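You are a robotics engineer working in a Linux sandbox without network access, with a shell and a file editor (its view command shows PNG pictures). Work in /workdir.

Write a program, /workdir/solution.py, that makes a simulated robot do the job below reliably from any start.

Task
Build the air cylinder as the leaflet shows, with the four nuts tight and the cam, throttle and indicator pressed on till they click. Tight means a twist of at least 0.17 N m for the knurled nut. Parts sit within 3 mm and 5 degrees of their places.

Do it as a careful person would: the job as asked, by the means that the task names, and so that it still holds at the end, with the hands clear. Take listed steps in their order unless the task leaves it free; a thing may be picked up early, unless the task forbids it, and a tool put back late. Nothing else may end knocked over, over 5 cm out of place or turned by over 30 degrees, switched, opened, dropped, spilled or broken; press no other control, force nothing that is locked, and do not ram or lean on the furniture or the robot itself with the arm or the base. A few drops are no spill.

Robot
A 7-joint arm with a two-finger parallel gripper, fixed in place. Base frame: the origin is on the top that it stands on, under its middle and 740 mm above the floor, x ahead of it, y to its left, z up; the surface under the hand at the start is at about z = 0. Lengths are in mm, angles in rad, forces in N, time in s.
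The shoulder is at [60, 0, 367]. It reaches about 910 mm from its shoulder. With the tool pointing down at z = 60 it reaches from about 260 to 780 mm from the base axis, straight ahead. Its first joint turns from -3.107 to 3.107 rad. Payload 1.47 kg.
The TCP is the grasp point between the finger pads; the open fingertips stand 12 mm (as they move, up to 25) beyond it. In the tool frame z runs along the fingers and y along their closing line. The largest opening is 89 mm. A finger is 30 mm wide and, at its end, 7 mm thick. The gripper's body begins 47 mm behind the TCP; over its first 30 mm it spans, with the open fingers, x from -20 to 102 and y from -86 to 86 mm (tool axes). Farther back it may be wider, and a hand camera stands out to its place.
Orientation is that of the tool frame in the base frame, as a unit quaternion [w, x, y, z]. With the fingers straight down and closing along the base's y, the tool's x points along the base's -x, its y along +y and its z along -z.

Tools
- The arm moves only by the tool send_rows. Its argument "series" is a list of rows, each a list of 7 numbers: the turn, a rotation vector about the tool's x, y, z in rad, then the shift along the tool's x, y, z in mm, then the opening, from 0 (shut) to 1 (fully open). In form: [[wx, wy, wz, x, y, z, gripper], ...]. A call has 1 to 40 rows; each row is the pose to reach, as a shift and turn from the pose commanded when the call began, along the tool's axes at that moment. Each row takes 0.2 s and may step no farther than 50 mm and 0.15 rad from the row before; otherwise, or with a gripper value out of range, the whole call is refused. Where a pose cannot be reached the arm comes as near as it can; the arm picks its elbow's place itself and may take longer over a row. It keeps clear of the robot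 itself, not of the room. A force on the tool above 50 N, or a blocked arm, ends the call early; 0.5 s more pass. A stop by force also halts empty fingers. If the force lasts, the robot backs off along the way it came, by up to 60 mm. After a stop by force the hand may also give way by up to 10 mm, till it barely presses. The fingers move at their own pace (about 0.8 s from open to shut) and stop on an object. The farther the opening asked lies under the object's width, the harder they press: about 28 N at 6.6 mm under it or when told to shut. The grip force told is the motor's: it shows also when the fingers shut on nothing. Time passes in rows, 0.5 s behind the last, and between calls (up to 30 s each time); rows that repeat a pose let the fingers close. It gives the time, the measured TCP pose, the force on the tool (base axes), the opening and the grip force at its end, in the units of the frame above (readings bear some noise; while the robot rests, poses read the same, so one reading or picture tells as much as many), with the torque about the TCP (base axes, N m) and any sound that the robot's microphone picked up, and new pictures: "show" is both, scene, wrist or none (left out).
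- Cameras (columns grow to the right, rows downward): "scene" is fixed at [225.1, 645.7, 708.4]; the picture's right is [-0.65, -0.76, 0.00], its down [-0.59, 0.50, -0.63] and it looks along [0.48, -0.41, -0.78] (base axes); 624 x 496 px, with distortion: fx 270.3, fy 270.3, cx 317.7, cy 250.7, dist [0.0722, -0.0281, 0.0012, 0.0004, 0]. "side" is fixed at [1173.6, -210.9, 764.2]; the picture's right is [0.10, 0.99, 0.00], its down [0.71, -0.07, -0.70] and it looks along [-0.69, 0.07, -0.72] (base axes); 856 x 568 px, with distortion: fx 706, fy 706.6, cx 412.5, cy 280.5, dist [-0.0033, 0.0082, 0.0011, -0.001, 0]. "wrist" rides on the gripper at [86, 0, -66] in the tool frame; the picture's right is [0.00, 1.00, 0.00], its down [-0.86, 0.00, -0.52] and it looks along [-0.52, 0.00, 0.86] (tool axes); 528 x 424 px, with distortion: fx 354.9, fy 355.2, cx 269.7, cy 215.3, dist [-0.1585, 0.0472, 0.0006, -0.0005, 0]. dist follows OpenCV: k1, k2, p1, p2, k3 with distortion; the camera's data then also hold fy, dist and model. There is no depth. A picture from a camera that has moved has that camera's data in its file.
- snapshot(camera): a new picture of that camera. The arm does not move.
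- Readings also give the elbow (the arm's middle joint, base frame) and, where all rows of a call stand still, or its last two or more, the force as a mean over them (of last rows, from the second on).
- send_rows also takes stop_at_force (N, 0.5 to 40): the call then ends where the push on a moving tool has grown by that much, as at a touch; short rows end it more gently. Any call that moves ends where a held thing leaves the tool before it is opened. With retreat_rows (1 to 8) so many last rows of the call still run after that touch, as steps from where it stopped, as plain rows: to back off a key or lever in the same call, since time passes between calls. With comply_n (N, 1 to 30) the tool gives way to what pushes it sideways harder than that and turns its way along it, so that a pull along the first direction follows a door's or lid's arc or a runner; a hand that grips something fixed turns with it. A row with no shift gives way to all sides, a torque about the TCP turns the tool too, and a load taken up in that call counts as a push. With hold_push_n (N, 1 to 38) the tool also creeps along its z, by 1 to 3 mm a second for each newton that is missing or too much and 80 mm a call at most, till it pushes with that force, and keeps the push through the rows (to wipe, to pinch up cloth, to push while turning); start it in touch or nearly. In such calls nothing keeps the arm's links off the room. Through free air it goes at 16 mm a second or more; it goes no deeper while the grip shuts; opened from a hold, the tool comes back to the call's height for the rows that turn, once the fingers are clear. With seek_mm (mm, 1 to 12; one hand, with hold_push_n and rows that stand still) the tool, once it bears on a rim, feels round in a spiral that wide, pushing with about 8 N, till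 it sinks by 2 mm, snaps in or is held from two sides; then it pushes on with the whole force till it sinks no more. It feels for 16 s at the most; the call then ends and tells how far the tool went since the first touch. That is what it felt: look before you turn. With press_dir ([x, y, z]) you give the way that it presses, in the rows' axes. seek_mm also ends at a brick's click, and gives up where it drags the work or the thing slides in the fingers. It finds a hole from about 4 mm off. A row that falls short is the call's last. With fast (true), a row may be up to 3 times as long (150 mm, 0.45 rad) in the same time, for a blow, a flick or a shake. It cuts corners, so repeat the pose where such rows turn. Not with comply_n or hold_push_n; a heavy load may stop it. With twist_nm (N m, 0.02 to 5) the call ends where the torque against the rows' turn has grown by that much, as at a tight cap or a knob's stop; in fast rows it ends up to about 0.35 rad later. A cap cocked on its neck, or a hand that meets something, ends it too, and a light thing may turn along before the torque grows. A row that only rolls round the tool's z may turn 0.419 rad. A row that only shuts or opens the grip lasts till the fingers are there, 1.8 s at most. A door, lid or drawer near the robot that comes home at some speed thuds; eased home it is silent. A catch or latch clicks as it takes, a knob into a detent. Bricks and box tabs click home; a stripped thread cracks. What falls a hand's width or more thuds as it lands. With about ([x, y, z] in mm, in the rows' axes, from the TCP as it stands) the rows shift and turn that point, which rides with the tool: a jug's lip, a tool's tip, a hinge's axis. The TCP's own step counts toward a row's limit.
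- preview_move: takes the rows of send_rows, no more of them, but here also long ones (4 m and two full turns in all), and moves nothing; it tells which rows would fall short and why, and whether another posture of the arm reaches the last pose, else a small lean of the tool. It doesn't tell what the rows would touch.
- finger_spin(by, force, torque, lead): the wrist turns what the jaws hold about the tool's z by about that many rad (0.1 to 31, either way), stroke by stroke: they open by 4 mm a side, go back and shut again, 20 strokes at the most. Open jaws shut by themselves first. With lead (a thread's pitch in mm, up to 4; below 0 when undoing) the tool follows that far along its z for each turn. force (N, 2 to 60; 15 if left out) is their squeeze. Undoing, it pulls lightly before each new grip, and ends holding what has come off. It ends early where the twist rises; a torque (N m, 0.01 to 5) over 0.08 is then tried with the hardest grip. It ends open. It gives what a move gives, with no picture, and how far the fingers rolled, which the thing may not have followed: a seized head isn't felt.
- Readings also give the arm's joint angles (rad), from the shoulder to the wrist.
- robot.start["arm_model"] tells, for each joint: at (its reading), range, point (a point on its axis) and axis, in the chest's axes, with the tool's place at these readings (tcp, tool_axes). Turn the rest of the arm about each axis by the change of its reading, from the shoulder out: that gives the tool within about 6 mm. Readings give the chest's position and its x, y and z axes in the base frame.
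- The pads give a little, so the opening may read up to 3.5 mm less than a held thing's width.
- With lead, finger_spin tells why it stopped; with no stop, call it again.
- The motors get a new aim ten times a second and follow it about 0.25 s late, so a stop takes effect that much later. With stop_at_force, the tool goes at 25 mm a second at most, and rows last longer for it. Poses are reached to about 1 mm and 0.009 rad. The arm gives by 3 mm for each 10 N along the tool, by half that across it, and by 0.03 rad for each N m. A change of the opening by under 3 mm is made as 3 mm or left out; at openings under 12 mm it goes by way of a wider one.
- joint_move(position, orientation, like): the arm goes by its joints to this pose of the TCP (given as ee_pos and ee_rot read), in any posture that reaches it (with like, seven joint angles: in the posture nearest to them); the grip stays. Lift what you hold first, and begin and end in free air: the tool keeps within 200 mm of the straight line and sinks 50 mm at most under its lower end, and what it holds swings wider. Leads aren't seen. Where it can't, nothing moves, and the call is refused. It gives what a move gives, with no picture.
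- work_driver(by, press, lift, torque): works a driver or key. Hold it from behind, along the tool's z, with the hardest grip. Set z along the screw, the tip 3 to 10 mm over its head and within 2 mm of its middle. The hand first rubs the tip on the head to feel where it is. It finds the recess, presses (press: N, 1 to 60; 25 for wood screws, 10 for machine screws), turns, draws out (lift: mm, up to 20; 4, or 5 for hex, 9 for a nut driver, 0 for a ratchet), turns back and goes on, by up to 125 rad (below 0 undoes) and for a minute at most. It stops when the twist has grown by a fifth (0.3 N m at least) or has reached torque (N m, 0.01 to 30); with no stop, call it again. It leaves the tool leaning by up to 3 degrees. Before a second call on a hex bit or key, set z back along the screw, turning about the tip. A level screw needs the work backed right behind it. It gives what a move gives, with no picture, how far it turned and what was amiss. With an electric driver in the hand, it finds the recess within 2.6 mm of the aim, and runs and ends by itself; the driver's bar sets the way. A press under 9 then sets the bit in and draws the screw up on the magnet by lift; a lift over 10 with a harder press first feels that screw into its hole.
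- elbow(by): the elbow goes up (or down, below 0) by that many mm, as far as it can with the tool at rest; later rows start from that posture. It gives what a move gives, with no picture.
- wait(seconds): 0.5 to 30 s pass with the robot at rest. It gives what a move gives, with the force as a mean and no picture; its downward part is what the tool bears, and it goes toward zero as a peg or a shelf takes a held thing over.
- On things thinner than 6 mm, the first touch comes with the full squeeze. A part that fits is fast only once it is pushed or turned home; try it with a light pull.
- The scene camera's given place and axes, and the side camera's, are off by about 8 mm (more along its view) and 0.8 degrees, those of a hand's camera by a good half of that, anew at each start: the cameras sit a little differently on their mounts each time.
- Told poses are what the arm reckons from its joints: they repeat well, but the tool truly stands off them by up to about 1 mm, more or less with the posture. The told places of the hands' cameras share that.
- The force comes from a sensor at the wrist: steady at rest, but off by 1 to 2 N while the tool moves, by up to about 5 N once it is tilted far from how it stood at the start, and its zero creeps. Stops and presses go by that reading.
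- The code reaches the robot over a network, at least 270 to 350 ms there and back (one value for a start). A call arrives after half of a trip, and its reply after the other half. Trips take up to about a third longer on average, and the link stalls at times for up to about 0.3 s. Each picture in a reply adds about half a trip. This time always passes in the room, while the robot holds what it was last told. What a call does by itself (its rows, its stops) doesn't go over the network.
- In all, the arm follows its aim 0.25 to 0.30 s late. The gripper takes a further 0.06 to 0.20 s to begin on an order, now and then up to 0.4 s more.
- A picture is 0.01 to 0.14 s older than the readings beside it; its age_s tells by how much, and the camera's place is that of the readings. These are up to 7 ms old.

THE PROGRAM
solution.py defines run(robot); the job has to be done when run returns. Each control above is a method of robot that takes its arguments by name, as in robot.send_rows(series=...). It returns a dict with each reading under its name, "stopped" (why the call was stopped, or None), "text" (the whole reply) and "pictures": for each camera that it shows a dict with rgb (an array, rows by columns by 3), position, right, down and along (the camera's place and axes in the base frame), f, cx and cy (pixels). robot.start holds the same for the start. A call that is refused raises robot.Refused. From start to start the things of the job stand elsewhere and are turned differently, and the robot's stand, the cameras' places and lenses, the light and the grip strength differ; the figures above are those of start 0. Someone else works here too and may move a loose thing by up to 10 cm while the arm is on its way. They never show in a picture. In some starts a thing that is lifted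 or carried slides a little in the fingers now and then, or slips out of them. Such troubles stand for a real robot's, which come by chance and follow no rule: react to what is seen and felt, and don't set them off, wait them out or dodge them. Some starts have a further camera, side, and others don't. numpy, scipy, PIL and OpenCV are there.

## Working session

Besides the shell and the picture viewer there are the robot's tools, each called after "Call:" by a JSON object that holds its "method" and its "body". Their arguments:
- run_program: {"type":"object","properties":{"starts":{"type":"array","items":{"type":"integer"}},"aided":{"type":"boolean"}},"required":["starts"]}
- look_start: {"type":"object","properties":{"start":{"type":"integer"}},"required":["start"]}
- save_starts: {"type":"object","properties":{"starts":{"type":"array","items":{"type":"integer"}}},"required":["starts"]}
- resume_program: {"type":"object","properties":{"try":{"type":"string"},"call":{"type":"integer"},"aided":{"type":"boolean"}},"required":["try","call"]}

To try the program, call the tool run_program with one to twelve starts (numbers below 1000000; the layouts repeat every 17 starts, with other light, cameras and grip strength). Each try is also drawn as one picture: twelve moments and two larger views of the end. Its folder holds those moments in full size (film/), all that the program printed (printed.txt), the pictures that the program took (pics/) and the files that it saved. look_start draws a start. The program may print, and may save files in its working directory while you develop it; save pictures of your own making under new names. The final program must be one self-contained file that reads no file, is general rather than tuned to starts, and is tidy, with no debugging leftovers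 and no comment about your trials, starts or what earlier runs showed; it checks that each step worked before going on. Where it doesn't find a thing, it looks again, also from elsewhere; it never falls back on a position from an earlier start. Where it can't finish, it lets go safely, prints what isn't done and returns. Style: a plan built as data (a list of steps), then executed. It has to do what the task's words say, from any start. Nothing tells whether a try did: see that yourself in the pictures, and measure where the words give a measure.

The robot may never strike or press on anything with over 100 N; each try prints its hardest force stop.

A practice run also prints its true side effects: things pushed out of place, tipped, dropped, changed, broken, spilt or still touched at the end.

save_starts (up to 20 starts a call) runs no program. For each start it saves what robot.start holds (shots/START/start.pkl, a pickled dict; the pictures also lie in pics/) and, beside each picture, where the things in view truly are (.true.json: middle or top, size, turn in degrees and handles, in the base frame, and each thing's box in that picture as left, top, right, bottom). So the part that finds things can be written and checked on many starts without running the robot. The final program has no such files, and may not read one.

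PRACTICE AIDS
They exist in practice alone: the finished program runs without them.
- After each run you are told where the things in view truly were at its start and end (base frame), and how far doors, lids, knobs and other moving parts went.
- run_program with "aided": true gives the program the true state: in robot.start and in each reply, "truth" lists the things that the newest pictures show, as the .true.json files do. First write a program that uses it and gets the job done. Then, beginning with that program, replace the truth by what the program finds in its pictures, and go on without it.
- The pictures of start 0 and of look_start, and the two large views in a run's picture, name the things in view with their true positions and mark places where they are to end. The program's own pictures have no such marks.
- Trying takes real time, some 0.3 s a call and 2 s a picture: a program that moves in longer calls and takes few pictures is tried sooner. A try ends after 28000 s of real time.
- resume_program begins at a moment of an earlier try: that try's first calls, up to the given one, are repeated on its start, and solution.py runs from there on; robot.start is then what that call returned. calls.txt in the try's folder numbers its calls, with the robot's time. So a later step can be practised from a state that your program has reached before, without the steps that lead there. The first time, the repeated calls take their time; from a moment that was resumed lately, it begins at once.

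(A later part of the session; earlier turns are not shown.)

```bash
cd /workdir; sed -n 1500,1910p solution.py
```

```text
NUT_OPENING = 26.5      # that lets the fingers swing past the cap's boss
NUT_SWING = 2.6         # of the hand, either way from its azimuth
NUT_STROKES, NUT_ROUNDS = 40, 4
NUT_GIVE = 0.35         # a nut that turns farther than this till it meets the cap was loose
SEATED = 0.13           # the twist at which a nut has met the cap
TIGHT = (0.25, 0.21)    # the twist aimed at, and the one that does where the pads slip first; 0.17 is asked for


class Job:
    """The actions that the plan is made of. Each checks its own outcome and raises Trouble if that is amiss."""

    def __init__(self, robot):
        self.arm = Arm(robot)
        self.table = Table()
        self.planner = Planner(self.arm, self.table)
        self.lookout = Lookout(self.arm, self.table, self.planner)
        self.part = self.move = None    # what the hand holds, and how

    # ---- moving

    def check(self, arrived=True):
        """After a move: the held part is still there, and the arm got where it should."""
        if self.part and ("left the tool" in self.arm.stopped or self.arm.gap < self.move.width - 5):
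            part, self.part = self.part, None
            part.pose, part.lost = self.arm.pose @ self.move.held, True
            raise Trouble(f"the {part.name} slipped out")
        if not arrived or "blocked" in self.arm.stopped:
            raise Trouble(f"the arm did not get there: {self.arm.stopped or 'it fell short'}")

    def travel(self, goal, opening=None):
        """Go to a pose, or as near above it as is clear of things."""
        points = self.move.points(self.part.kind) if self.part else EMPTY_HAND
        poses, _ = self.planner.route(self.arm.aim, self.arm.joints, goal, points, self.part)
        self.check(self.arm.follow(poses, opening))

    def feel(self, goal, force=5, step=5.0):
        """Go gently towards a pose. True if nothing was touched on the way."""
        free = self.arm.go(goal, step, rest=1, stop_at_force=force)
        self.check()
        return free

    def rise(self):
        """Lift the hand straight up till its fingers are above all that stands near."""
        depth = Terrain(self.table.solids(), 10).depth(apply(self.arm.aim, EMPTY_HAND))
        self.arm.go(raised(self.arm.aim, np.clip(depth + 15, 20, 120)), 12)
        self.check(not self.arm.stopped)

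    def settle(self):
        """Bring the arm from any posture to the middle of the table, with the camera outwards and the elbow up."""
        arm = self.arm
        _, azimuth, height, roll, _ = arm.kinematics.polar(arm.aim)
        roll = min((roll + k * math.tau for k in (-1, 0, 1)), key=lambda turn: abs(turn + arm.joints[6]))
        arm.go(raised(arm.aim, HOME[2] - height), opening=MAX_GAP)
        start = arm.aim[:3, 3]
        arm.follow([hand_pose(start + (HOME - start) * share, (azimuth + roll) * (1 - share))
                    for share in np.linspace(0, 1, 31)[1:]])
        arm.unfold(hand_pose(HOME, 0))

    def straighten(self):
        """Bring the elbow back up where it has drifted aside, as it does in the course of many moves."""
        arm, home = self.arm, hand_pose(HOME, 0)
        plain = arm.kinematics.solve(arm.aim)
        if plain is None or np.abs(plain - arm.joints).max() > 0.7:
            arm.follow(self.planner.route(arm.aim, arm.joints, home, EMPTY_HAND)[0])
            self.check(not arm.stopped and arm.pose[2, 3] > HOME[2] - 120)
            arm.unfold(home)

    # ---- handling

    def take(self, part, move):
        """Pick a part up. False if that did not come off, so that it has to be planned anew."""
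        arm, planned = self.arm, part.pose
        part.failed.append(move.pick)
        self.travel(raised(move.entry, 60), MAX_GAP)
        if not self.lookout.spot(part, close=False):
            return False
        change = part.pose @ inverse(planned)
        if not alike(change @ move.pick, move.pick, 6, 0.15):
            part.failed.pop()
            return False
        move = replace(move, pick=change @ move.pick, entry=change @ move.entry)
        arm.jaws(move.opening)
        part.lost = not (self.feel(move.entry) and (alike(move.entry, move.pick) or self.feel(move.pick)))
        if not part.lost and self.lookout.spot(part, close=True) and self.lift(part, move):
            return True
        arm.go(arm.aim @ inverse(move.pick) @ move.entry, 10)
        self.rise()
        return False

    def lift(self, part, move):
        """Shut the fingers on a part and lift it. False if it is not between them as planned, or does not come free."""
        arm = self.arm
        held = centred(inverse(arm.pose) @ part.pose) @ inverse(centred(move.held)) @ move.held
        if not alike(held, move.held, 8, 0.3):
            return False
        arm.jaws(0)
        if abs(arm.gap - move.width + 1) < 3.5:
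            self.part, self.move = part, replace(move, held=held)
            if self.feel(raised(move.pick, 8), 12):
                self.check(arm.go(raised(move.entry, 22), 8))
                self.move = replace(self.move, held=self.lookout.track_held(arm.look(), part.kind, self.move))
                return True
        self.part, part.lost = None, True
        arm.jaws(move.opening)
        return False

    def put_down(self, place):
        """Leave the held part on the table."""
        self.travel(raised(place, 20))
        if self.feel(raised(place, 5)):
            self.feel(raised(place, -2.5), 3, 1.5)
        part, self.part = self.part, None
        part.pose = rested(part.kind, self.arm.pose @ self.move.held)
        part.rests.append(part.pose)
        self.arm.jaws(self.move.opening)
        self.rise()

    def insert(self, step):
        """Lower the held part into its place, feeling round for the way in where it catches."""
        arm, table, lookout, kind = self.arm, self.table, self.lookout, self.part.kind
        yaw = yaw_and_pitch(self.move.place)[0] - heading(table.base[:3, 0])

        def at(height):
            return placing(self.move.held, apply(table.base, (*step.at, height)), heading(table.base[:3, 0]) + yaw)

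        def level():
            return (arm.pose @ self.move.held)[2, 3]

        def astray():
            return apart((arm.pose @ self.move.held)[:3, 3], apply(table.base, (*step.at, 0)))

        self.travel(at(step.entry + 20))
        for width in (3, 5, 6):
            self.feel(at(step.entry + 9))
            view = arm.look()
            self.move = replace(self.move, held=lookout.track_held(view, kind, self.move))
            if not lookout.track_base(view, [(kind.shape, view.tool @ self.move.held)]):
                raise Trouble("the base is not where it was")
            if self.feel(at(step.entry + 2.5), 5, 4):
                self.feel(at(step.release - 2), 3.5, 2)
            if level() > step.release + 1.8:
                self.feel(at(step.release - 2), 7, 1.2)
            if level() > step.release + 1.8:
                arm.seek(width, 8)
                self.check()
            if level() < step.release + 1.8 and astray() < width + 1.5:
                return
            self.check(arm.go(raised(arm.aim, step.entry + 12 - level()), 5))
        raise Trouble(f"the {step.name} does not go in")

    def bring(self, step):
        """Take a step's part, by way of the table where one grasp does not do, and lower it into its place."""
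        for _ in range(HANDLINGS):
            part = self.lookout.locate(step.name)
            self.straighten()
            move = self.planner.next_move(part, step)
            if not self.take(part, move):
                continue
            if move.final:
                self.insert(step)
                self.part = None
                self.table.build(part, step)
                return
            self.put_down(move.place)
        raise Trouble(f"the {step.name} cannot be taken up rightly")

    def let_go(self, spare):
        self.arm.jaws(self.arm.gap + spare)
        self.rise()

    def confirm(self, step):
        """See that a step's part sits in its place."""
        views = itertools.chain([self.arm.look()], self.lookout.views_of_seat(step))
        if not self.lookout.is_seated(step, views, 0.36):
            self.table.unbuild(step)
            raise Trouble(f"the {step.name} is not in its place")

    # ---- nuts

    def round_nut(self, rod, roll):
        """The hand's pose round a nut that is on its rod."""
        middle = apply(self.table.base, (*rod, NUT_TIPS + fingertips(KINDS["nut"].grips[0].width)))
        return hand_pose(middle, heading(middle - self.arm.kinematics.shoulder) + roll)

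    def reach_nut(self, rod):
        """Bring the open fingers round a nut, at the sides where there is most room. Gives the hand's roll."""
        outward = heading(apply(self.table.base, (*rod, 0)) - self.table.base[:3, 3])
        roll = (outward - self.arm.kinematics.polar(self.table.base)[1] + 0.5 + QUARTER) % math.pi - QUARTER
        self.travel(raised(self.round_nut(rod, roll), 25), NUT_OPENING + 6)
        self.lookout.track_base(self.arm.look())
        if not self.feel(self.round_nut(rod, roll)):
            raise Trouble("the hand does not get round the nut")
        return roll

    def run_down(self, rod, most, rolls, speed):
        """Turn the nut between the fingers in strokes between two rolls of the hand, till it meets the cap.

        Tells how far it went, which is most at the most.
        """
        arm, turned = self.arm, 0.0
        for _ in range(NUT_STROKES):
            before = arm.kinematics.polar(arm.aim)[3]
            arm.jaws(0)
            if abs(arm.gap - KINDS["nut"].grips[0].width + 1) > 3.5:
                raise Trouble("there is no nut between the fingers")
            free = arm.roll(min(before - self.planner.utmost_roll(rolls[1]), most - turned), speed, twist_nm=SEATED)
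            after = arm.kinematics.polar(arm.aim)[3]
            turned += before - after
            astray = (arm.pose - self.round_nut(rod, after))[:3, 3] * (1, 1, 0)
            if np.linalg.norm(astray) > 1.5:  # the rod has drawn the hand aside, so the base has shifted
                self.table.base = shifted(self.table.base, astray)
            if "torque grew" in arm.stopped or turned > most - 0.1:
                return turned
            back = self.planner.utmost_roll(rolls[0])
            self.check(free and arm.roll(after - back, opening=NUT_OPENING))
            arm.go(self.round_nut(rod, back), 3)
        raise Trouble("the nut does not come down")

    def tighten_nut(self, rod):
        """Turn a nut till it bears the full twist. True if it does and was no longer loose."""
        roll = self.reach_nut(rod)
        turned = self.run_down(rod, 12, (roll, roll - 1), 0.1)
        if turned > NUT_GIVE:
            self.arm.jaws(NUT_OPENING)
            self.arm.go(self.round_nut(rod, roll))
        tight = any(self.arm.twist_home(torque) for torque in TIGHT)
        self.rise()
        return tight and turned < NUT_GIVE

    # ---- the actions of the plan

    def survey(self, step):
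        self.settle()
        self.lookout.survey()

    def set_in(self, step):
        if step not in self.table.built:
            self.bring(step)
            self.let_go(12)
        self.confirm(step)

    def screw_on(self, step):
        if step in self.table.built:
            self.reach_nut(step.at)
        else:
            self.bring(step)
        self.run_down(step.at, step.turn, (NUT_SWING, -NUT_SWING), 0.4)
        self.let_go(5)
        self.confirm(step)

    def tighten(self, step):
        """Tighten the nuts crosswise, so that the cap stays level, till a further round finds them all tight."""
        self.straighten()
        for number in range(NUT_ROUNDS):
            held = [self.tighten_nut(rod) for rod in RODS]
            if number and all(held):
                return
        raise Trouble("the nuts do not stay tight")

    def press_on(self, step):
        """Set a part in and press it home with the shut fingers, till it clicks."""
        arm = self.arm
        if step not in self.table.built:
            self.bring(step)
            self.let_go(12)
        self.confirm(step)
        touch = self.planner.pressing(apply(self.table.base @ step.seat, UP * KINDS[step.name].height))
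        self.travel(raised(touch, 15), 0)
        if self.feel(raised(touch, -4), 4, 2):
            self.table.unbuild(step)
            raise Trouble(f"the {step.name} is not in its place")
        for force in (28, 36):
            arm.go(raised(arm.aim, -22), 1, stop_at_force=force)
            arm.go(raised(touch, 2), 3)
            if arm.clicks:
                break
        self.rise()
        if not arm.clicks:
            raise Trouble(f"the {step.name} does not click")
        self.confirm(step)

    def stand_back(self, step):
        """Move the hand clear, and see that the parts that show from outside are still in their places."""
        views = list(self.lookout.views_of(apply(self.table.base, (0, -15, 100)), 280, SIDES[::2]))
        self.check(self.arm.go(raised(self.arm.aim, 40)))
        outside = [done for done in self.table.built if done.home > 90 or done.at in PORTS]
        missing = [done.name for done in outside if not self.lookout.is_seated(done, views, 0.3)]
        if missing:
            raise Trouble(f"not seen in place: {', '.join(missing)}")

    # ---- trouble

    def clear_hand(self):
        """Put back what the hand holds, and lift the hand clear."""
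        if self.part:
            self.put_down(raised(self.move.entry, self.move.pick[2, 3] - self.move.entry[2, 3]))
        else:
            self.let_go(8)

    def recover(self, step):
        """Clear the hand, make sure of the base, and see whether a lost part has fallen into its place."""
        table = self.table
        self.clear_hand()
        if step.action is Job.survey:
            return
        self.straighten()
        self.lookout.refind_base()
        for part in table.loose:
            if part.lost and part.name == step.name and apart(part.middle, (table.base @ step.seat)[:3, 3]) < 30:
                if self.lookout.is_seated(step, self.lookout.views_of_seat(step), 0.5, (0, 3, 6)):
                    table.build(part, step)
                    return

    def perform(self, step):
        """Do a step, trying again after trouble. Gives None once it is done, else what went wrong last."""
        trouble, self.arm.clicks = None, 0
        for _ in range(TRIES):
            try:
                if trouble:
                    self.recover(step)
                step.action(self, step)
                return None
            except Trouble as error:
                trouble = error
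        return trouble


# ---------------------------------------------------------------- the plan

@dataclass(frozen=True)
class Step:
    """One thing to do. Places are in the frame of the base, and heights are those of the part's foot."""
    action: object
    name: str
    at: tuple = AXIS
    entry: float = 0        # where the part first meets the assembly
    release: float = 0      # where the hand has done lowering it
    home: float = 0
    turn: float = 0         # how far a nut is run down at the most
    needed: bool = True     # by the steps that follow

    @property
    def seat(self):
        return planar(*self.at, 0, self.home)

    def __str__(self):
        return f"{self.action.__name__.replace('_', ' ')}: {self.name}"


PLAN = [
    Step(Job.survey, "table"),
    Step(Job.set_in, "barrel", AXIS, 35, 30, 30),
    Step(Job.set_in, "piston", AXIS, 100, 35, 35),
    Step(Job.set_in, "sleeve", AXIS, 163, 97, 51),
    Step(Job.set_in, "spring", AXIS, 163, 78, 51),
    Step(Job.set_in, "cap", AXIS, 163, 95, 95),
    # The first nut stops just short of the cap, which it would tip if it bore on it alone.
    Step(Job.screw_on, "nut", RODS[0], ROD_TOP, 120, 114, turn=35.5),
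    *(Step(Job.screw_on, "nut", rod, ROD_TOP, 120, 114, turn=50) for rod in RODS[1:]),
    Step(Job.tighten, "nuts"),
    Step(Job.set_in, "bush", AXIS, 163, 116, 116),
    Step(Job.press_on, "cam", AXIS, 163, 154, 153, needed=False),
    Step(Job.press_on, "throttle", THROTTLE_PORT, PORT_TOP, 37, 32, needed=False),
    Step(Job.press_on, "indicator", INDICATOR_PORT, PORT_TOP, 37, 32, needed=False),
    Step(Job.stand_back, "cylinder"),
]


def run(robot):
    job, undone = Job(robot), list(PLAN)
    for step in PLAN:
        trouble = job.perform(step)
        if trouble is None:
            undone.remove(step)
            continue
        print(f"Gave up on '{step}': {trouble}.")
        for _ in range(2):
            with contextlib.suppress(Trouble):
                job.clear_hand()
        if step.needed:
            break
    print("Not done: " + "; ".join(map(str, undone)) if undone else "The air cylinder is built.")
```

Call:
{"method": "run_program", "body": {"starts": [272,273,274,275,276,277,278,279,280,281,282,283], "aided": false}}

```text
start 272: the program ran to its end; ended at 1254 s after 519 calls; force stops 0; side effects: none; picture: runs/028_start272/film.png
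truly, at the start (base frame, mm): cylinder base middle [489.0, -360.0, 63.0], turned 133.0 degrees; cylinder barrel middle [678.0, -519.0, 35.0], turned -114.0 degrees; piston middle [350.0, -295.0, 64.0], turned -42.0 degrees; stop sleeve middle [628.0, -200.0, 10.0], turned -99.0 degrees; return spring middle [615.0, -293.0, 22.0], turned -82.0 degrees; front cap middle [726.0, -375.0, 18.0], turned 68.0 degrees; guide bush middle [568.0, -479.0, 12.0], turned -132.0 degrees; knurled nut middle [453.0, -139.0, 9.0], turned -21.0 degrees; knurled nut middle [231.0, 64.0, 9.0], turned -161.0 degrees; knurled nut middle [347.0, 47.0, 9.0], turned -86.0 degrees; knurled nut middle [363.0, -8.0, 9.0], turned 138.0 degrees; trip cam middle [291.0, -176.0, 12.0], turned 5.0 degrees; air throttle middle [434.0, -5.0, 9.0], turned -28.0 degrees; pressure indicator middle [384.0, -103.0, 8.0], turned -105.0 degrees; leaflet middle [246.0, -436.0, 133.0], turned 145.0 degrees; fitting holder middle [258.0, -95.0, 9.0], turned 135.0 degrees
truly, at the end (base frame, mm): cylinder base middle [487.0, -360.0, 63.0], turned 132.0 degrees; cylinder barrel middle [476.0, -370.0, 65.0], turned -124.0 degrees; piston middle [476.0, -371.0, 99.0], turned -45.0 degrees; stop sleeve middle [476.0, -371.0, 61.0], turned -118.0 degrees; return spring middle [477.0, -369.0, 73.0], turned -100.0 degrees; front cap middle [475.0, -370.0, 112.0], turned 42.0 degrees; guide bush middle [476.0, -370.0, 128.0], turned -137.0 degrees; knurled nut middle [473.0, -410.0, 122.0], turned -82.0 degrees; knurled nut middle [515.0, -372.0, 122.0], turned 100.0 degrees; knurled nut middle [436.0, -368.0, 122.0], turned -177.0 degrees; knurled nut middle [478.0, -331.0, 122.0], turned 60.0 degrees; trip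 cam middle [476.0, -371.0, 165.0], turned -7.0 degrees; air throttle middle [537.0, -345.0, 56.0], turned 33.0 degrees; pressure indicator middle [507.0, -313.0, 53.0], turned 32.0 degrees; leaflet middle [246.0, -436.0, 133.0], turned 145.0 degrees
The air cylinder is built.

start 273: the program ran to its end; ended at 1305 s after 518 calls; force stops 0; side effects: none; picture: runs/028_start273/film.png
truly, at the start (base frame, mm): cylinder base middle [484.0, 331.0, 63.0], turned -173.0 degrees; cylinder barrel middle [709.0, 207.0, 35.0], turned 38.0 degrees; piston middle [426.0, 22.0, 64.0], turned 56.0 degrees; stop sleeve middle [663.0, 282.0, 10.0], turned -167.0 degrees; return spring middle [623.0, 104.0, 22.0], turned 78.0 degrees; front cap middle [418.0, 190.0, 18.0], turned -77.0 degrees; guide bush middle [557.0, 130.0, 12.0], turned -129.0 degrees; knurled nut middle [258.0, 239.0, 9.0], turned 65.0 degrees; knurled nut middle [391.0, 352.0, 9.0], turned -97.0 degrees; knurled nut middle [278.0, 183.0, 9.0], turned 89.0 degrees; knurled nut middle [505.0, 24.0, 9.0], turned 126.0 degrees; trip cam middle [298.0, 63.0, 12.0], turned 79.0 degrees; air throttle middle [232.0, 312.0, 9.0], turned -39.0 degrees; pressure indicator middle [351.0, 315.0, 8.0], turned -95.0 degrees; leaflet middle [495.0, -135.0, 133.0], turned -176.0 degrees; fitting holder middle [200.0, 115.0, 9.0], turned -180.0 degrees
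truly, at the end (base frame, mm): cylinder base middle [483.0, 330.0, 63.0], turned -174.0 degrees; cylinder barrel middle [484.0, 315.0, 65.0], turned 27.0 degrees; piston middle [484.0, 315.0, 99.0], turned 59.0 degrees; stop sleeve middle [484.0, 315.0, 61.0], turned -180.0 degrees; return spring middle [485.0, 315.0, 73.0], turned 78.0 degrees; front cap middle [484.0, 315.0, 112.0], turned -84.0 degrees; guide bush middle [484.0, 315.0, 128.0], turned -133.0 degrees; knurled nut middle [454.0, 340.0, 122.0], turned -19.0 degrees; knurled nut middle [516.0, 290.0, 122.0], turned -81.0 degrees; knurled nut middle [460.0, 284.0, 122.0], turned 25.0 degrees; knurled nut middle [509.0, 346.0, 122.0], turned 102.0 degrees; trip cam middle [484.0, 315.0, 165.0], turned 63.0 degrees; air throttle middle [500.0, 379.0, 56.0], turned 113.0 degrees; pressure indicator middle [456.0, 374.0, 53.0], turned 157.0 degrees; fitting holder middle [200.0, 115.0, 9.0], turned -180.0 degrees
The air cylinder is built.

start 274: the program ran to its end; ended at 1291 s after 510 calls; force stops 0; side effects: none; picture: runs/028_start274/film.png
truly, at the start (base frame, mm): cylinder base middle [455.0, -203.0, 63.0], turned 135.0 degrees; cylinder barrel middle [555.0, -7.0, 35.0], turned -27.0 degrees; piston middle [709.0, -154.0, 64.0], turned 179.0 degrees; stop sleeve middle [609.0, -215.0, 10.0], turned 23.0 degrees; return spring middle [625.0, -139.0, 22.0], turned -163.0 degrees; front cap middle [626.0, -332.0, 18.0], turned 110.0 degrees; guide bush middle [779.0, -419.0, 12.0], turned -120.0 degrees; knurled nut middle [523.0, -297.0, 9.0], turned -180.0 degrees; knurled nut middle [538.0, -78.0, 9.0], turned 170.0 degrees; knurled nut middle [498.0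, 34.0, 9.0], turned -13.0 degrees; knurled nut middle [381.0, -104.0, 9.0], turned 69.0 degrees; trip cam middle [319.0, -75.0, 12.0], turned 86.0 degrees; air throttle middle [360.0, 90.0, 9.0], turned 111.0 degrees; pressure indicator middle [341.0, 12.0, 8.0], turned 174.0 degrees; leaflet middle [223.0, -365.0, 133.0], turned 138.0 degrees
truly, at the end (base frame, mm): cylinder base middle [454.0, -204.0, 63.0], turned 134.0 degrees; cylinder barrel middle [443.0, -214.0, 65.0], turned -72.0 degrees; piston middle [444.0, -215.0, 99.0], turned 147.0 degrees; stop sleeve middle [443.0, -215.0, 61.0], turned -12.0 degrees; return spring middle [444.0, -215.0, 73.0], turned 165.0 degrees; front cap middle [444.0, -215.0, 112.0], turned 134.0 degrees; guide bush middle [444.0, -215.0, 128.0], turned 170.0 degrees; knurled nut middle [443.0, -254.0, 122.0], turned 140.0 degrees; knurled nut middle [404.0, -214.0, 122.0], turned 102.0 degrees; knurled nut middle [483.0, -215.0, 122.0], turned -92.0 degrees; knurled nut middle [444.0, -175.0, 122.0], turned 0.0 degrees; trip cam middle [444.0, -215.0, 165.0], turned 58.0 degrees; air throttle middle [503.0, -187.0, 56.0], turned 85.0 degrees; pressure indicator middle [473.0, -155.0, 53.0], turned 36.0 degrees; leaflet middle [223.0, -365.0, 133.0], turned 138.0 degrees; fitting holder middle [258.0, -25.0, 9.0], turned 135.0 degrees
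The air cylinder is built.

start 275: the program ran to its end; ended at 1311 s after 515 calls; force stops 0; side effects: none; picture: runs/028_start275/film.png
truly, at the start (base frame, mm): cylinder base middle [321.0, -223.0, 63.0], turned 158.0 degrees; cylinder barrel middle [486.0, -72.0, 35.0], turned 53.0 degrees; piston middle [553.0, -436.0, 64.0], turned -69.0 degrees; stop sleeve middle [602.0, -398.0, 10.0], turned 4.0 degrees; return spring middle [456.0, -273.0, 22.0], turned 143.0 degrees; front cap middle [674.0, -328.0, 18.0], turned 17.0 degrees; guide bush middle [508.0, -251.0, 12.0], turned -154.0 degrees; knurled nut middle [626.0, -198.0, 9.0], turned 26.0 degrees; knurled nut middle [298.0, -72.0, 9.0], turned -40.0 degrees; knurled nut middle [532.0, -123.0, 9.0], turned -6.0 degrees; knurled nut middle [431.0, -12.0, 9.0], turned 65.0 degrees; trip cam middle [148.0, -138.0, 12.0], turned -153.0 degrees; air throttle middle [241.0, 29.0, 9.0], turned 129.0 degrees; pressure indicator middle [381.0, -87.0, 8.0], turned 43.0 degrees; leaflet middle [144.0, -395.0, 133.0], turned 134.0 degrees; fitting holder middle [187.0, -95.0, 9.0], turned 135.0 degrees
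truly, at the end (base frame, mm): cylinder base middle [319.0, -224.0, 63.0], turned 156.0 degrees; cylinder barrel middle [313.0, -238.0, 65.0], turned 39.0 degrees; piston middle [314.0, -238.0, 99.0], turned -51.0 degrees; stop sleeve middle [313.0, -238.0, 61.0], turned 4.0 degrees; return spring middle [314.0, -238.0, 73.0], turned 153.0 degrees; front cap middle [313.0, -238.0, 112.0], turned -24.0 degrees; guide bush middle [313.0, -238.0, 128.0], turned -145.0 degrees; knurled nut middle [350.0, -224.0, 122.0], turned -10.0 degrees; knurled nut middle [327.0, -275.0, 122.0], turned -72.0 degrees; knurled nut middle [299.0, -201.0, 122.0], turned -52.0 degrees; knurled nut middle [276.0, -252.0, 122.0], turned 12.0 degrees; trip cam middle [314.0, -238.0, 165.0], turned -121.0 degrees; air throttle middle [359.0, -190.0, 56.0], turned 44.0 degrees; pressure indicator middle [319.0, -172.0, 53.0], turned 58.0 degrees; leaflet middle [144.0, -395.0, 133.0], turned 134.0 degrees; fitting holder middle [187.0, -95.0, 9.0], turned 135.0 degrees
The air cylinder is built.

start 276: the program ran to its end; ended at 1377 s after 550 calls; force stops 0; side effects: none; picture: runs/028_start276/film.png
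truly, at the start (base frame, mm): cylinder base middle [385.0, -284.0, 63.0], turned -130.0 degrees; cylinder barrel middle [563.0, -327.0, 35.0], turned 155.0 degrees; piston middle [549.0, -638.0, 64.0], turned -68.0 degrees; stop sleeve middle [608.0, -587.0, 10.0], turned 171.0 degrees; return spring middle [209.0, -353.0, 22.0], turned 102.0 degrees; front cap middle [642.0, -492.0, 18.0], turned 3.0 degrees; guide bush middle [297.0, -427.0, 12.0], turned -119.0 degrees; knurled nut middle [292.0, -211.0, 9.0], turned -139.0 degrees; knurled nut middle [395.0, -148.0, 9.0], turned -79.0 degrees; knurled nut middle [479.0, -354.0, 9.0], turned 128.0 degrees; knurled nut middle [200.0, -130.0, 9.0], turned 171.0 degrees; trip cam middle [314.0, -153.0, 12.0], turned 128.0 degrees; air throttle middle [252.0, -65.0, 9.0], turned 83.0 degrees; pressure indicator middle [349.0, -38.0, 8.0], turned 174.0 degrees; leaflet middle [122.0, -542.0, 133.0], turned 142.0 degrees; fitting holder middle [152.0, -201.0, 9.0], turned 135.0 degrees
truly, at the end (base frame, mm): cylinder base middle [384.0, -285.0, 63.0], turned -130.0 degrees; cylinder barrel middle [396.0, -294.0, 65.0], turned 148.0 degrees; piston middle [396.0, -295.0, 99.0], turned -54.0 degrees; stop sleeve middle [396.0, -295.0, 61.0], turned 172.0 degrees; return spring middle [396.0, -296.0, 73.0], turned 123.0 degrees; front cap middle [396.0, -295.0, 112.0], turned -40.0 degrees; guide bush middle [396.0, -295.0, 128.0], turned -96.0 degrees; knurled nut middle [356.0, -298.0, 122.0], turned -133.0 degrees; knurled nut middle [400.0, -334.0, 122.0], turned -120.0 degrees; knurled nut middle [435.0, -290.0, 122.0], turned 102.0 degrees; knurled nut middle [392.0, -255.0, 122.0], turned 145.0 degrees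; trip cam middle [396.0, -295.0, 165.0], turned 120.0 degrees; air throttle middle [362.0, -238.0, 56.0], turned 79.0 degrees; pressure indicator middle [334.0, -272.0, 53.0], turned -132.0 degrees; fitting holder middle [152.0, -201.0, 9.0], turned 135.0 degrees; leaflet middle [122.0, -542.0, 133.0], turned 142.0 degrees
The air cylinder is built.

start 277: the program ran to its end; ended at 1463 s after 546 calls; force stops 0; side effects: none; picture: runs/028_start277/film.png
truly, at the start (base frame, mm): cylinder base middle [428.0, -255.0, 63.0], turned 59.0 degrees; cylinder barrel middle [740.0, -285.0, 35.0], turned 150.0 degrees; piston middle [513.0, -432.0, 64.0], turned -30.0 degrees; stop sleeve middle [443.0, -418.0, 10.0], turned -43.0 degrees; return spring middle [263.0, -315.0, 22.0], turned -167.0 degrees; front cap middle [584.0, -324.0, 18.0], turned 72.0 degrees; guide bush middle [330.0, -173.0, 12.0], turned -53.0 degrees; knurled nut middle [228.0, 8.0, 9.0], turned -65.0 degrees; knurled nut middle [382.0, -99.0, 9.0], turned -127.0 degrees; knurled nut middle [409.0, 2.0, 9.0], turned 124.0 degrees; knurled nut middle [552.0, -124.0, 9.0], turned -78.0 degrees; trip cam middle [519.0, -174.0, 12.0], turned -167.0 degrees; air throttle middle [348.0, -38.0, 9.0], turned -82.0 degrees; pressure indicator middle [162.0, 18.0, 8.0], turned 136.0 degrees
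truly, at the end (base frame, mm): cylinder base middle [425.0, -257.0, 63.0], turned 57.0 degrees; cylinder barrel middle [413.0, -249.0, 65.0], turned 148.0 degrees; piston middle [413.0, -249.0, 99.0], turned -20.0 degrees; stop sleeve middle [413.0, -249.0, 61.0], turned -44.0 degrees; return spring middle [413.0, -250.0, 73.0], turned -134.0 degrees; front cap middle [413.0, -249.0, 112.0], turned 57.0 degrees; guide bush middle [413.0, -249.0, 128.0], turned -105.0 degrees; knurled nut middle [421.0, -287.0, 122.0], turned -131.0 degrees; knurled nut middle [374.0, -257.0, 122.0], turned -169.0 degrees; knurled nut middle [405.0, -210.0, 122.0], turned 56.0 degrees; knurled nut middle [452.0, -240.0, 122.0], turned -146.0 degrees; trip cam middle [413.0, -249.0, 165.0], turned -180.0 degrees; air throttle middle [453.0, -301.0, 56.0], turned 24.0 degrees; pressure indicator middle [477.0, -264.0, 53.0], turned 15.0 degrees; leaflet middle [164.0, -440.0, 133.0], turned 132.0 degrees; fitting holder middle [187.0, -95.0, 9.0], turned 135.0 degrees
The air cylinder is built.

start 278: the program ran to its end; ended at 1271 s after 497 calls; force stops 0; side effects: none; picture: runs/028_start278/film.png
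truly, at the start (base frame, mm): cylinder base middle [483.0, 248.0, 63.0], turned -6.0 degrees; cylinder barrel middle [736.0, 109.0, 35.0], turned -53.0 degrees; piston middle [641.0, 211.0, 64.0], turned -49.0 degrees; stop sleeve middle [636.0, -38.0, 10.0], turned -152.0 degrees; return spring middle [826.0, 294.0, 22.0], turned -164.0 degrees; front cap middle [798.0, 11.0, 18.0], turned -20.0 degrees; guide bush middle [604.0, 329.0, 12.0], turned -104.0 degrees; knurled nut middle [637.0, 155.0, 9.0], turned 172.0 degrees; knurled nut middle [382.0, 131.0, 9.0], turned 121.0 degrees; knurled nut middle [365.0, 62.0, 9.0], turned 160.0 degrees; knurled nut middle [462.0, 119.0, 9.0], turned -36.0 degrees; trip cam middle [396.0, 8.0, 12.0], turned -116.0 degrees; air throttle middle [220.0, 245.0, 9.0], turned -82.0 degrees; pressure indicator middle [314.0, 275.0, 8.0], turned -82.0 degrees; fitting holder middle [250.0, 65.0, 9.0], turned 180.0 degrees
truly, at the end (base frame, mm): cylinder base middle [483.0, 247.0, 63.0], turned -6.0 degrees; cylinder barrel middle [485.0, 262.0, 65.0], turned -65.0 degrees; piston middle [485.0, 262.0, 99.0], turned -75.0 degrees; stop sleeve middle [485.0, 262.0, 61.0], turned -143.0 degrees; return spring middle [485.0, 262.0, 73.0], turned 156.0 degrees; front cap middle [484.0, 263.0, 112.0], turned -6.0 degrees; guide bush middle [485.0, 263.0, 128.0], turned -145.0 degrees; knurled nut middle [515.0, 287.0, 122.0], turned 118.0 degrees; knurled nut middle [509.0, 232.0, 122.0], turned 50.0 degrees; knurled nut middle [454.0, 237.0, 122.0], turned 114.0 degrees; knurled nut middle [459.0, 293.0, 122.0], turned -83.0 degrees; trip cam middle [485.0, 262.0, 165.0], turned -119.0 degrees; air throttle middle [456.0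, 203.0, 56.0], turned -48.0 degrees; pressure indicator middle [500.0, 198.0, 53.0], turned -50.0 degrees; fitting holder middle [250.0, 65.0, 9.0], turned 180.0 degrees; leaflet middle [419.0, -196.0, 133.0], turned -179.0 degrees
The air cylinder is built.

start 279: the program ran to its end; ended at 1495 s after 589 calls; force stops 0; side effects: none; picture: runs/028_start279/film.png
truly, at the start (base frame, mm): cylinder base middle [367.0, -292.0, 63.0], turned 135.0 degrees; cylinder barrel middle [437.0, -371.0, 35.0], turned 53.0 degrees; piston middle [505.0, -332.0, 64.0], turned 54.0 degrees; stop sleeve middle [363.0, -133.0, 10.0], turned 149.0 degrees; return spring middle [211.0, -329.0, 22.0], turned 172.0 degrees; front cap middle [692.0, -533.0, 18.0], turned 157.0 degrees; guide bush middle [452.0, -436.0, 12.0], turned -91.0 degrees; knurled nut middle [535.0, -230.0, 9.0], turned -53.0 degrees; knurled nut middle [443.0, -149.0, 9.0], turned -7.0 degrees; knurled nut middle [201.0, -144.0, 9.0], turned -2.0 degrees; knurled nut middle [353.0, -38.0, 9.0], turned -168.0 degrees; trip cam middle [217.0, -15.0, 12.0], turned 176.0 degrees; air throttle middle [300.0, -172.0, 9.0], turned -31.0 degrees; pressure indicator middle [318.0, -102.0, 8.0], turned 63.0 degrees
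truly, at the end (base frame, mm): cylinder base middle [366.0, -292.0, 63.0], turned 134.0 degrees; cylinder barrel middle [355.0, -302.0, 65.0], turned 51.0 degrees; piston middle [355.0, -303.0, 99.0], turned 45.0 degrees; stop sleeve middle [356.0, -302.0, 61.0], turned 136.0 degrees; return spring middle [356.0, -303.0, 73.0], turned -170.0 degrees; front cap middle [355.0, -302.0, 112.0], turned 44.0 degrees; guide bush middle [355.0, -303.0, 128.0], turned -46.0 degrees; knurled nut middle [356.0, -262.0, 122.0], turned -128.0 degrees; knurled nut middle [355.0, -342.0, 122.0], turned -57.0 degrees; knurled nut middle [316.0, -301.0, 122.0], turned -33.0 degrees; knurled nut middle [395.0, -303.0, 122.0], turned 121.0 degrees; trip cam middle [355.0, -303.0, 165.0], turned 135.0 degrees; air throttle middle [415.0, -275.0, 56.0], turned 74.0 degrees; pressure indicator middle [385.0, -243.0, 53.0], turned 87.0 degrees; fitting holder middle [152.0, -201.0, 9.0], turned 135.0 degrees; leaflet middle [188.0, -594.0, 133.0], turned 140.0 degrees
The air cylinder is built.

start 280: the program ran to its end; ended at 1446 s after 589 calls; force stops 0; side effects: none; picture: runs/028_start280/film.png
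truly, at the start (base frame, mm): cylinder base middle [472.0, 34.0, 63.0], turned 176.0 degrees; cylinder barrel middle [777.0, -19.0, 35.0], turned 66.0 degrees; piston middle [645.0, 170.0, 64.0], turned 124.0 degrees; stop sleeve middle [745.0, -107.0, 10.0], turned 0.0 degrees; return spring middle [542.0, -85.0, 22.0], turned -154.0 degrees; front cap middle [842.0, 169.0, 18.0], turned -93.0 degrees; guide bush middle [594.0, 79.0, 12.0], turned 74.0 degrees; knurled nut middle [516.0, 226.0, 9.0], turned 23.0 degrees; knurled nut middle [370.0, 18.0, 9.0], turned -151.0 degrees; knurled nut middle [459.0, 160.0, 9.0], turned 7.0 degrees; knurled nut middle [583.0, 36.0, 9.0], turned 34.0 degrees; trip cam middle [296.0, 182.0, 12.0], turned 138.0 degrees; air throttle middle [240.0, 205.0, 9.0], turned -158.0 degrees; pressure indicator middle [354.0, -72.0, 8.0], turned 137.0 degrees; fitting holder middle [250.0, -35.0, 9.0], turned 180.0 degrees
truly, at the end (base frame, mm): cylinder base middle [472.0, 34.0, 63.0], turned 175.0 degrees; cylinder barrel middle [470.0, 18.0, 65.0], turned 62.0 degrees; piston middle [471.0, 19.0, 99.0], turned 103.0 degrees; stop sleeve middle [470.0, 19.0, 61.0], turned -2.0 degrees; return spring middle [471.0, 18.0, 73.0], turned -146.0 degrees; front cap middle [470.0, 18.0, 112.0], turned -95.0 degrees; guide bush middle [470.0, 19.0, 128.0], turned 61.0 degrees; knurled nut middle [501.0, 44.0, 122.0], turned -38.0 degrees; knurled nut middle [445.0, 49.0, 122.0], turned -142.0 degrees; knurled nut middle [440.0, -7.0, 122.0], turned -55.0 degrees; knurled nut middle [496.0, -12.0, 122.0], turned -12.0 degrees; trip cam middle [471.0, 19.0, 165.0], turned 96.0 degrees; air throttle middle [498.0, 79.0, 56.0], turned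 54.0 degrees; pressure indicator middle [454.0, 82.0, 53.0], turned 90.0 degrees; leaflet middle [334.0, -247.0, 133.0], turned -176.0 degrees; fitting holder middle [250.0, -35.0, 9.0], turned 180.0 degrees
The air cylinder is built.

start 281: the program ran to its end; ended at 1388 s after 536 calls; force stops 0; side effects: none; picture: runs/028_start281/film.png
truly, at the start (base frame, mm): cylinder base middle [536.0, -134.0, 63.0], turned 111.0 degrees; cylinder barrel middle [799.0, -368.0, 35.0], turned -81.0 degrees; piston middle [507.0, -382.0, 64.0], turned -151.0 degrees; stop sleeve middle [685.0, -214.0, 10.0], turned -27.0 degrees; return spring middle [571.0, -272.0, 22.0], turned -28.0 degrees; front cap middle [790.0, -241.0, 18.0], turned -42.0 degrees; guide bush middle [613.0, -328.0, 12.0], turned -43.0 degrees; knurled nut middle [407.0, 5.0, 9.0], turned 154.0 degrees; knurled nut middle [460.0, -17.0, 9.0], turned -77.0 degrees; knurled nut middle [365.0, 97.0, 9.0], turned -133.0 degrees; knurled nut middle [343.0, 166.0, 9.0], turned -113.0 degrees; trip cam middle [531.0, 41.0, 12.0], turned -118.0 degrees; air throttle middle [370.0, -168.0, 9.0], turned -133.0 degrees; pressure indicator middle [467.0, -313.0, 8.0], turned 134.0 degrees; fitting holder middle [293.0, -60.0, 9.0], turned 135.0 degrees
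truly, at the end (base frame, mm): cylinder base middle [533.0, -135.0, 63.0], turned 111.0 degrees; cylinder barrel middle [519.0, -140.0, 65.0], turned -54.0 degrees; piston middle [520.0, -140.0, 99.0], turned -90.0 degrees; stop sleeve middle [520.0, -140.0, 61.0], turned 20.0 degrees; return spring middle [520.0, -139.0, 73.0], turned 20.0 degrees; front cap middle [519.0, -140.0, 112.0], turned 21.0 degrees; guide bush middle [520.0, -140.0, 128.0], turned 12.0 degrees; knurled nut middle [535.0, -104.0, 122.0], turned 125.0 degrees; knurled nut middle [503.0, -176.0, 122.0], turned -78.0 degrees; knurled nut middle [483.0, -124.0, 122.0], turned -166.0 degrees; knurled nut middle [555.0, -156.0, 122.0], turned -148.0 degrees; trip cam middle [520.0, -140.0, 165.0], turned -103.0 degrees; air throttle middle [585.0, -139.0, 56.0], turned 52.0 degrees; pressure indicator middle [569.0, -98.0, 53.0], turned 10.0 degrees; fitting holder middle [293.0, -60.0, 9.0], turned 135.0 degrees; leaflet middle [223.0, -363.0, 133.0], turned 129.0 degrees
The air cylinder is built.

start 282: the program ran to its end; ended at 1844 s after 716 calls; force stops 0; side effects: none; picture: runs/028_start282/film.png
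truly, at the start (base frame, mm): cylinder base middle [332.0, -304.0, 63.0], turned -82.0 degrees; cylinder barrel middle [624.0, -478.0, 35.0], turned 108.0 degrees; piston middle [477.0, -439.0, 64.0], turned 14.0 degrees; stop sleeve middle [505.0, -495.0, 10.0], turned 58.0 degrees; return spring middle [588.0, -277.0, 22.0], turned -48.0 degrees; front cap middle [718.0, -406.0, 18.0], turned -110.0 degrees; guide bush middle [623.0, -571.0, 12.0], turned -14.0 degrees; knurled nut middle [274.0, -160.0, 9.0], turned -128.0 degrees; knurled nut middle [294.0, -99.0, 9.0], turned 118.0 degrees; knurled nut middle [351.0, -2.0, 9.0], turned -102.0 degrees; knurled nut middle [248.0, 11.0, 9.0], turned 84.0 degrees; trip cam middle [370.0, -144.0, 12.0], turned -158.0 degrees; air throttle middle [456.0, -240.0, 9.0], turned 144.0 degrees; pressure indicator middle [168.0, -234.0, 8.0], turned 81.0 degrees; leaflet middle [148.0, -464.0, 133.0], turned 135.0 degrees; fitting holder middle [187.0, -166.0, 9.0], turned 135.0 degrees
truly, at the end (base frame, mm): cylinder base middle [332.0, -304.0, 63.0], turned -83.0 degrees; cylinder barrel middle [347.0, -303.0, 65.0], turned 66.0 degrees; piston middle [347.0, -303.0, 99.0], turned -22.0 degrees; stop sleeve middle [347.0, -303.0, 61.0], turned 32.0 degrees; return spring middle [347.0, -302.0, 73.0], turned -94.0 degrees; front cap middle [346.0, -303.0, 112.0], turned -173.0 degrees; guide bush middle [347.0, -303.0, 128.0], turned -50.0 degrees; knurled nut middle [371.0, -271.0, 122.0], turned 160.0 degrees; knurled nut middle [323.0, -334.0, 122.0], turned 22.0 degrees; knurled nut middle [378.0, -326.0, 122.0], turned 145.0 degrees; knurled nut middle [316.0, -278.0, 122.0], turned -31.0 degrees; trip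 cam middle [347.0, -303.0, 165.0], turned 145.0 degrees; air throttle middle [283.0, -289.0, 56.0], turned -152.0 degrees; pressure indicator middle [142.0, -156.0, 8.0], turned -124.0 degrees; leaflet middle [148.0, -464.0, 133.0], turned 135.0 degrees; fitting holder middle [187.0, -166.0, 9.0], turned 135.0 degrees
Gave up on 'press on: indicator': there is no way to take the indicator.
Not done: press on: indicator

start 283: the program ran to its end; ended at 1359 s after 533 calls; force stops 0; side effects: none; picture: runs/028_start283/film.png
truly, at the start (base frame, mm): cylinder base middle [612.0, 263.0, 63.0], turned 15.0 degrees; cylinder barrel middle [430.0, 352.0, 35.0], turned -56.0 degrees; piston middle [799.0, 51.0, 64.0], turned 176.0 degrees; stop sleeve middle [734.0, 400.0, 10.0], turned -141.0 degrees; return spring middle [667.0, 47.0, 22.0], turned 100.0 degrees; front cap middle [797.0, 294.0, 18.0], turned 15.0 degrees; guide bush middle [503.0, 114.0, 12.0], turned -27.0 degrees; knurled nut middle [434.0, 418.0, 9.0], turned -166.0 degrees; knurled nut middle [448.0, 231.0, 9.0], turned 38.0 degrees; knurled nut middle [191.0, 367.0, 9.0], turned 89.0 degrees; knurled nut middle [171.0, 187.0, 9.0], turned 134.0 degrees; trip cam middle [137.0, 251.0, 12.0], turned -47.0 degrees; air throttle middle [396.0, 228.0, 9.0], turned -85.0 degrees; pressure indicator middle [300.0, 392.0, 8.0], turned -73.0 degrees; leaflet middle [377.0, -84.0, 133.0], turned 179.0 degrees; fitting holder middle [250.0, 165.0, 9.0], turned -180.0 degrees
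truly, at the end (base frame, mm): cylinder base middle [609.0, 264.0, 63.0], turned 17.0 degrees; cylinder barrel middle [605.0, 278.0, 65.0], turned -83.0 degrees; piston middle [605.0, 279.0, 99.0], turned -172.0 degrees; stop sleeve middle [605.0, 278.0, 61.0], turned -163.0 degrees; return spring middle [606.0, 279.0, 73.0], turned 115.0 degrees; front cap middle [604.0, 278.0, 112.0], turned 17.0 degrees; guide bush middle [605.0, 278.0, 128.0], turned -19.0 degrees; knurled nut middle [640.0, 260.0, 122.0], turned 127.0 degrees; knurled nut middle [570.0, 297.0, 122.0], turned -4.0 degrees; knurled nut middle [624.0, 313.0, 122.0], turned 2.0 degrees; knurled nut middle [586.0, 243.0, 122.0], turned 114.0 degrees; trip cam middle [605.0, 279.0, 165.0], turned -103.0 degrees; air throttle middle [602.0, 213.0, 56.0], turned -30.0 degrees; pressure indicator middle [644.0, 225.0, 53.0], turned -57.0 degrees; leaflet middle [377.0, -84.0, 133.0], turned 179.0 degrees
The air cylinder is built.
```

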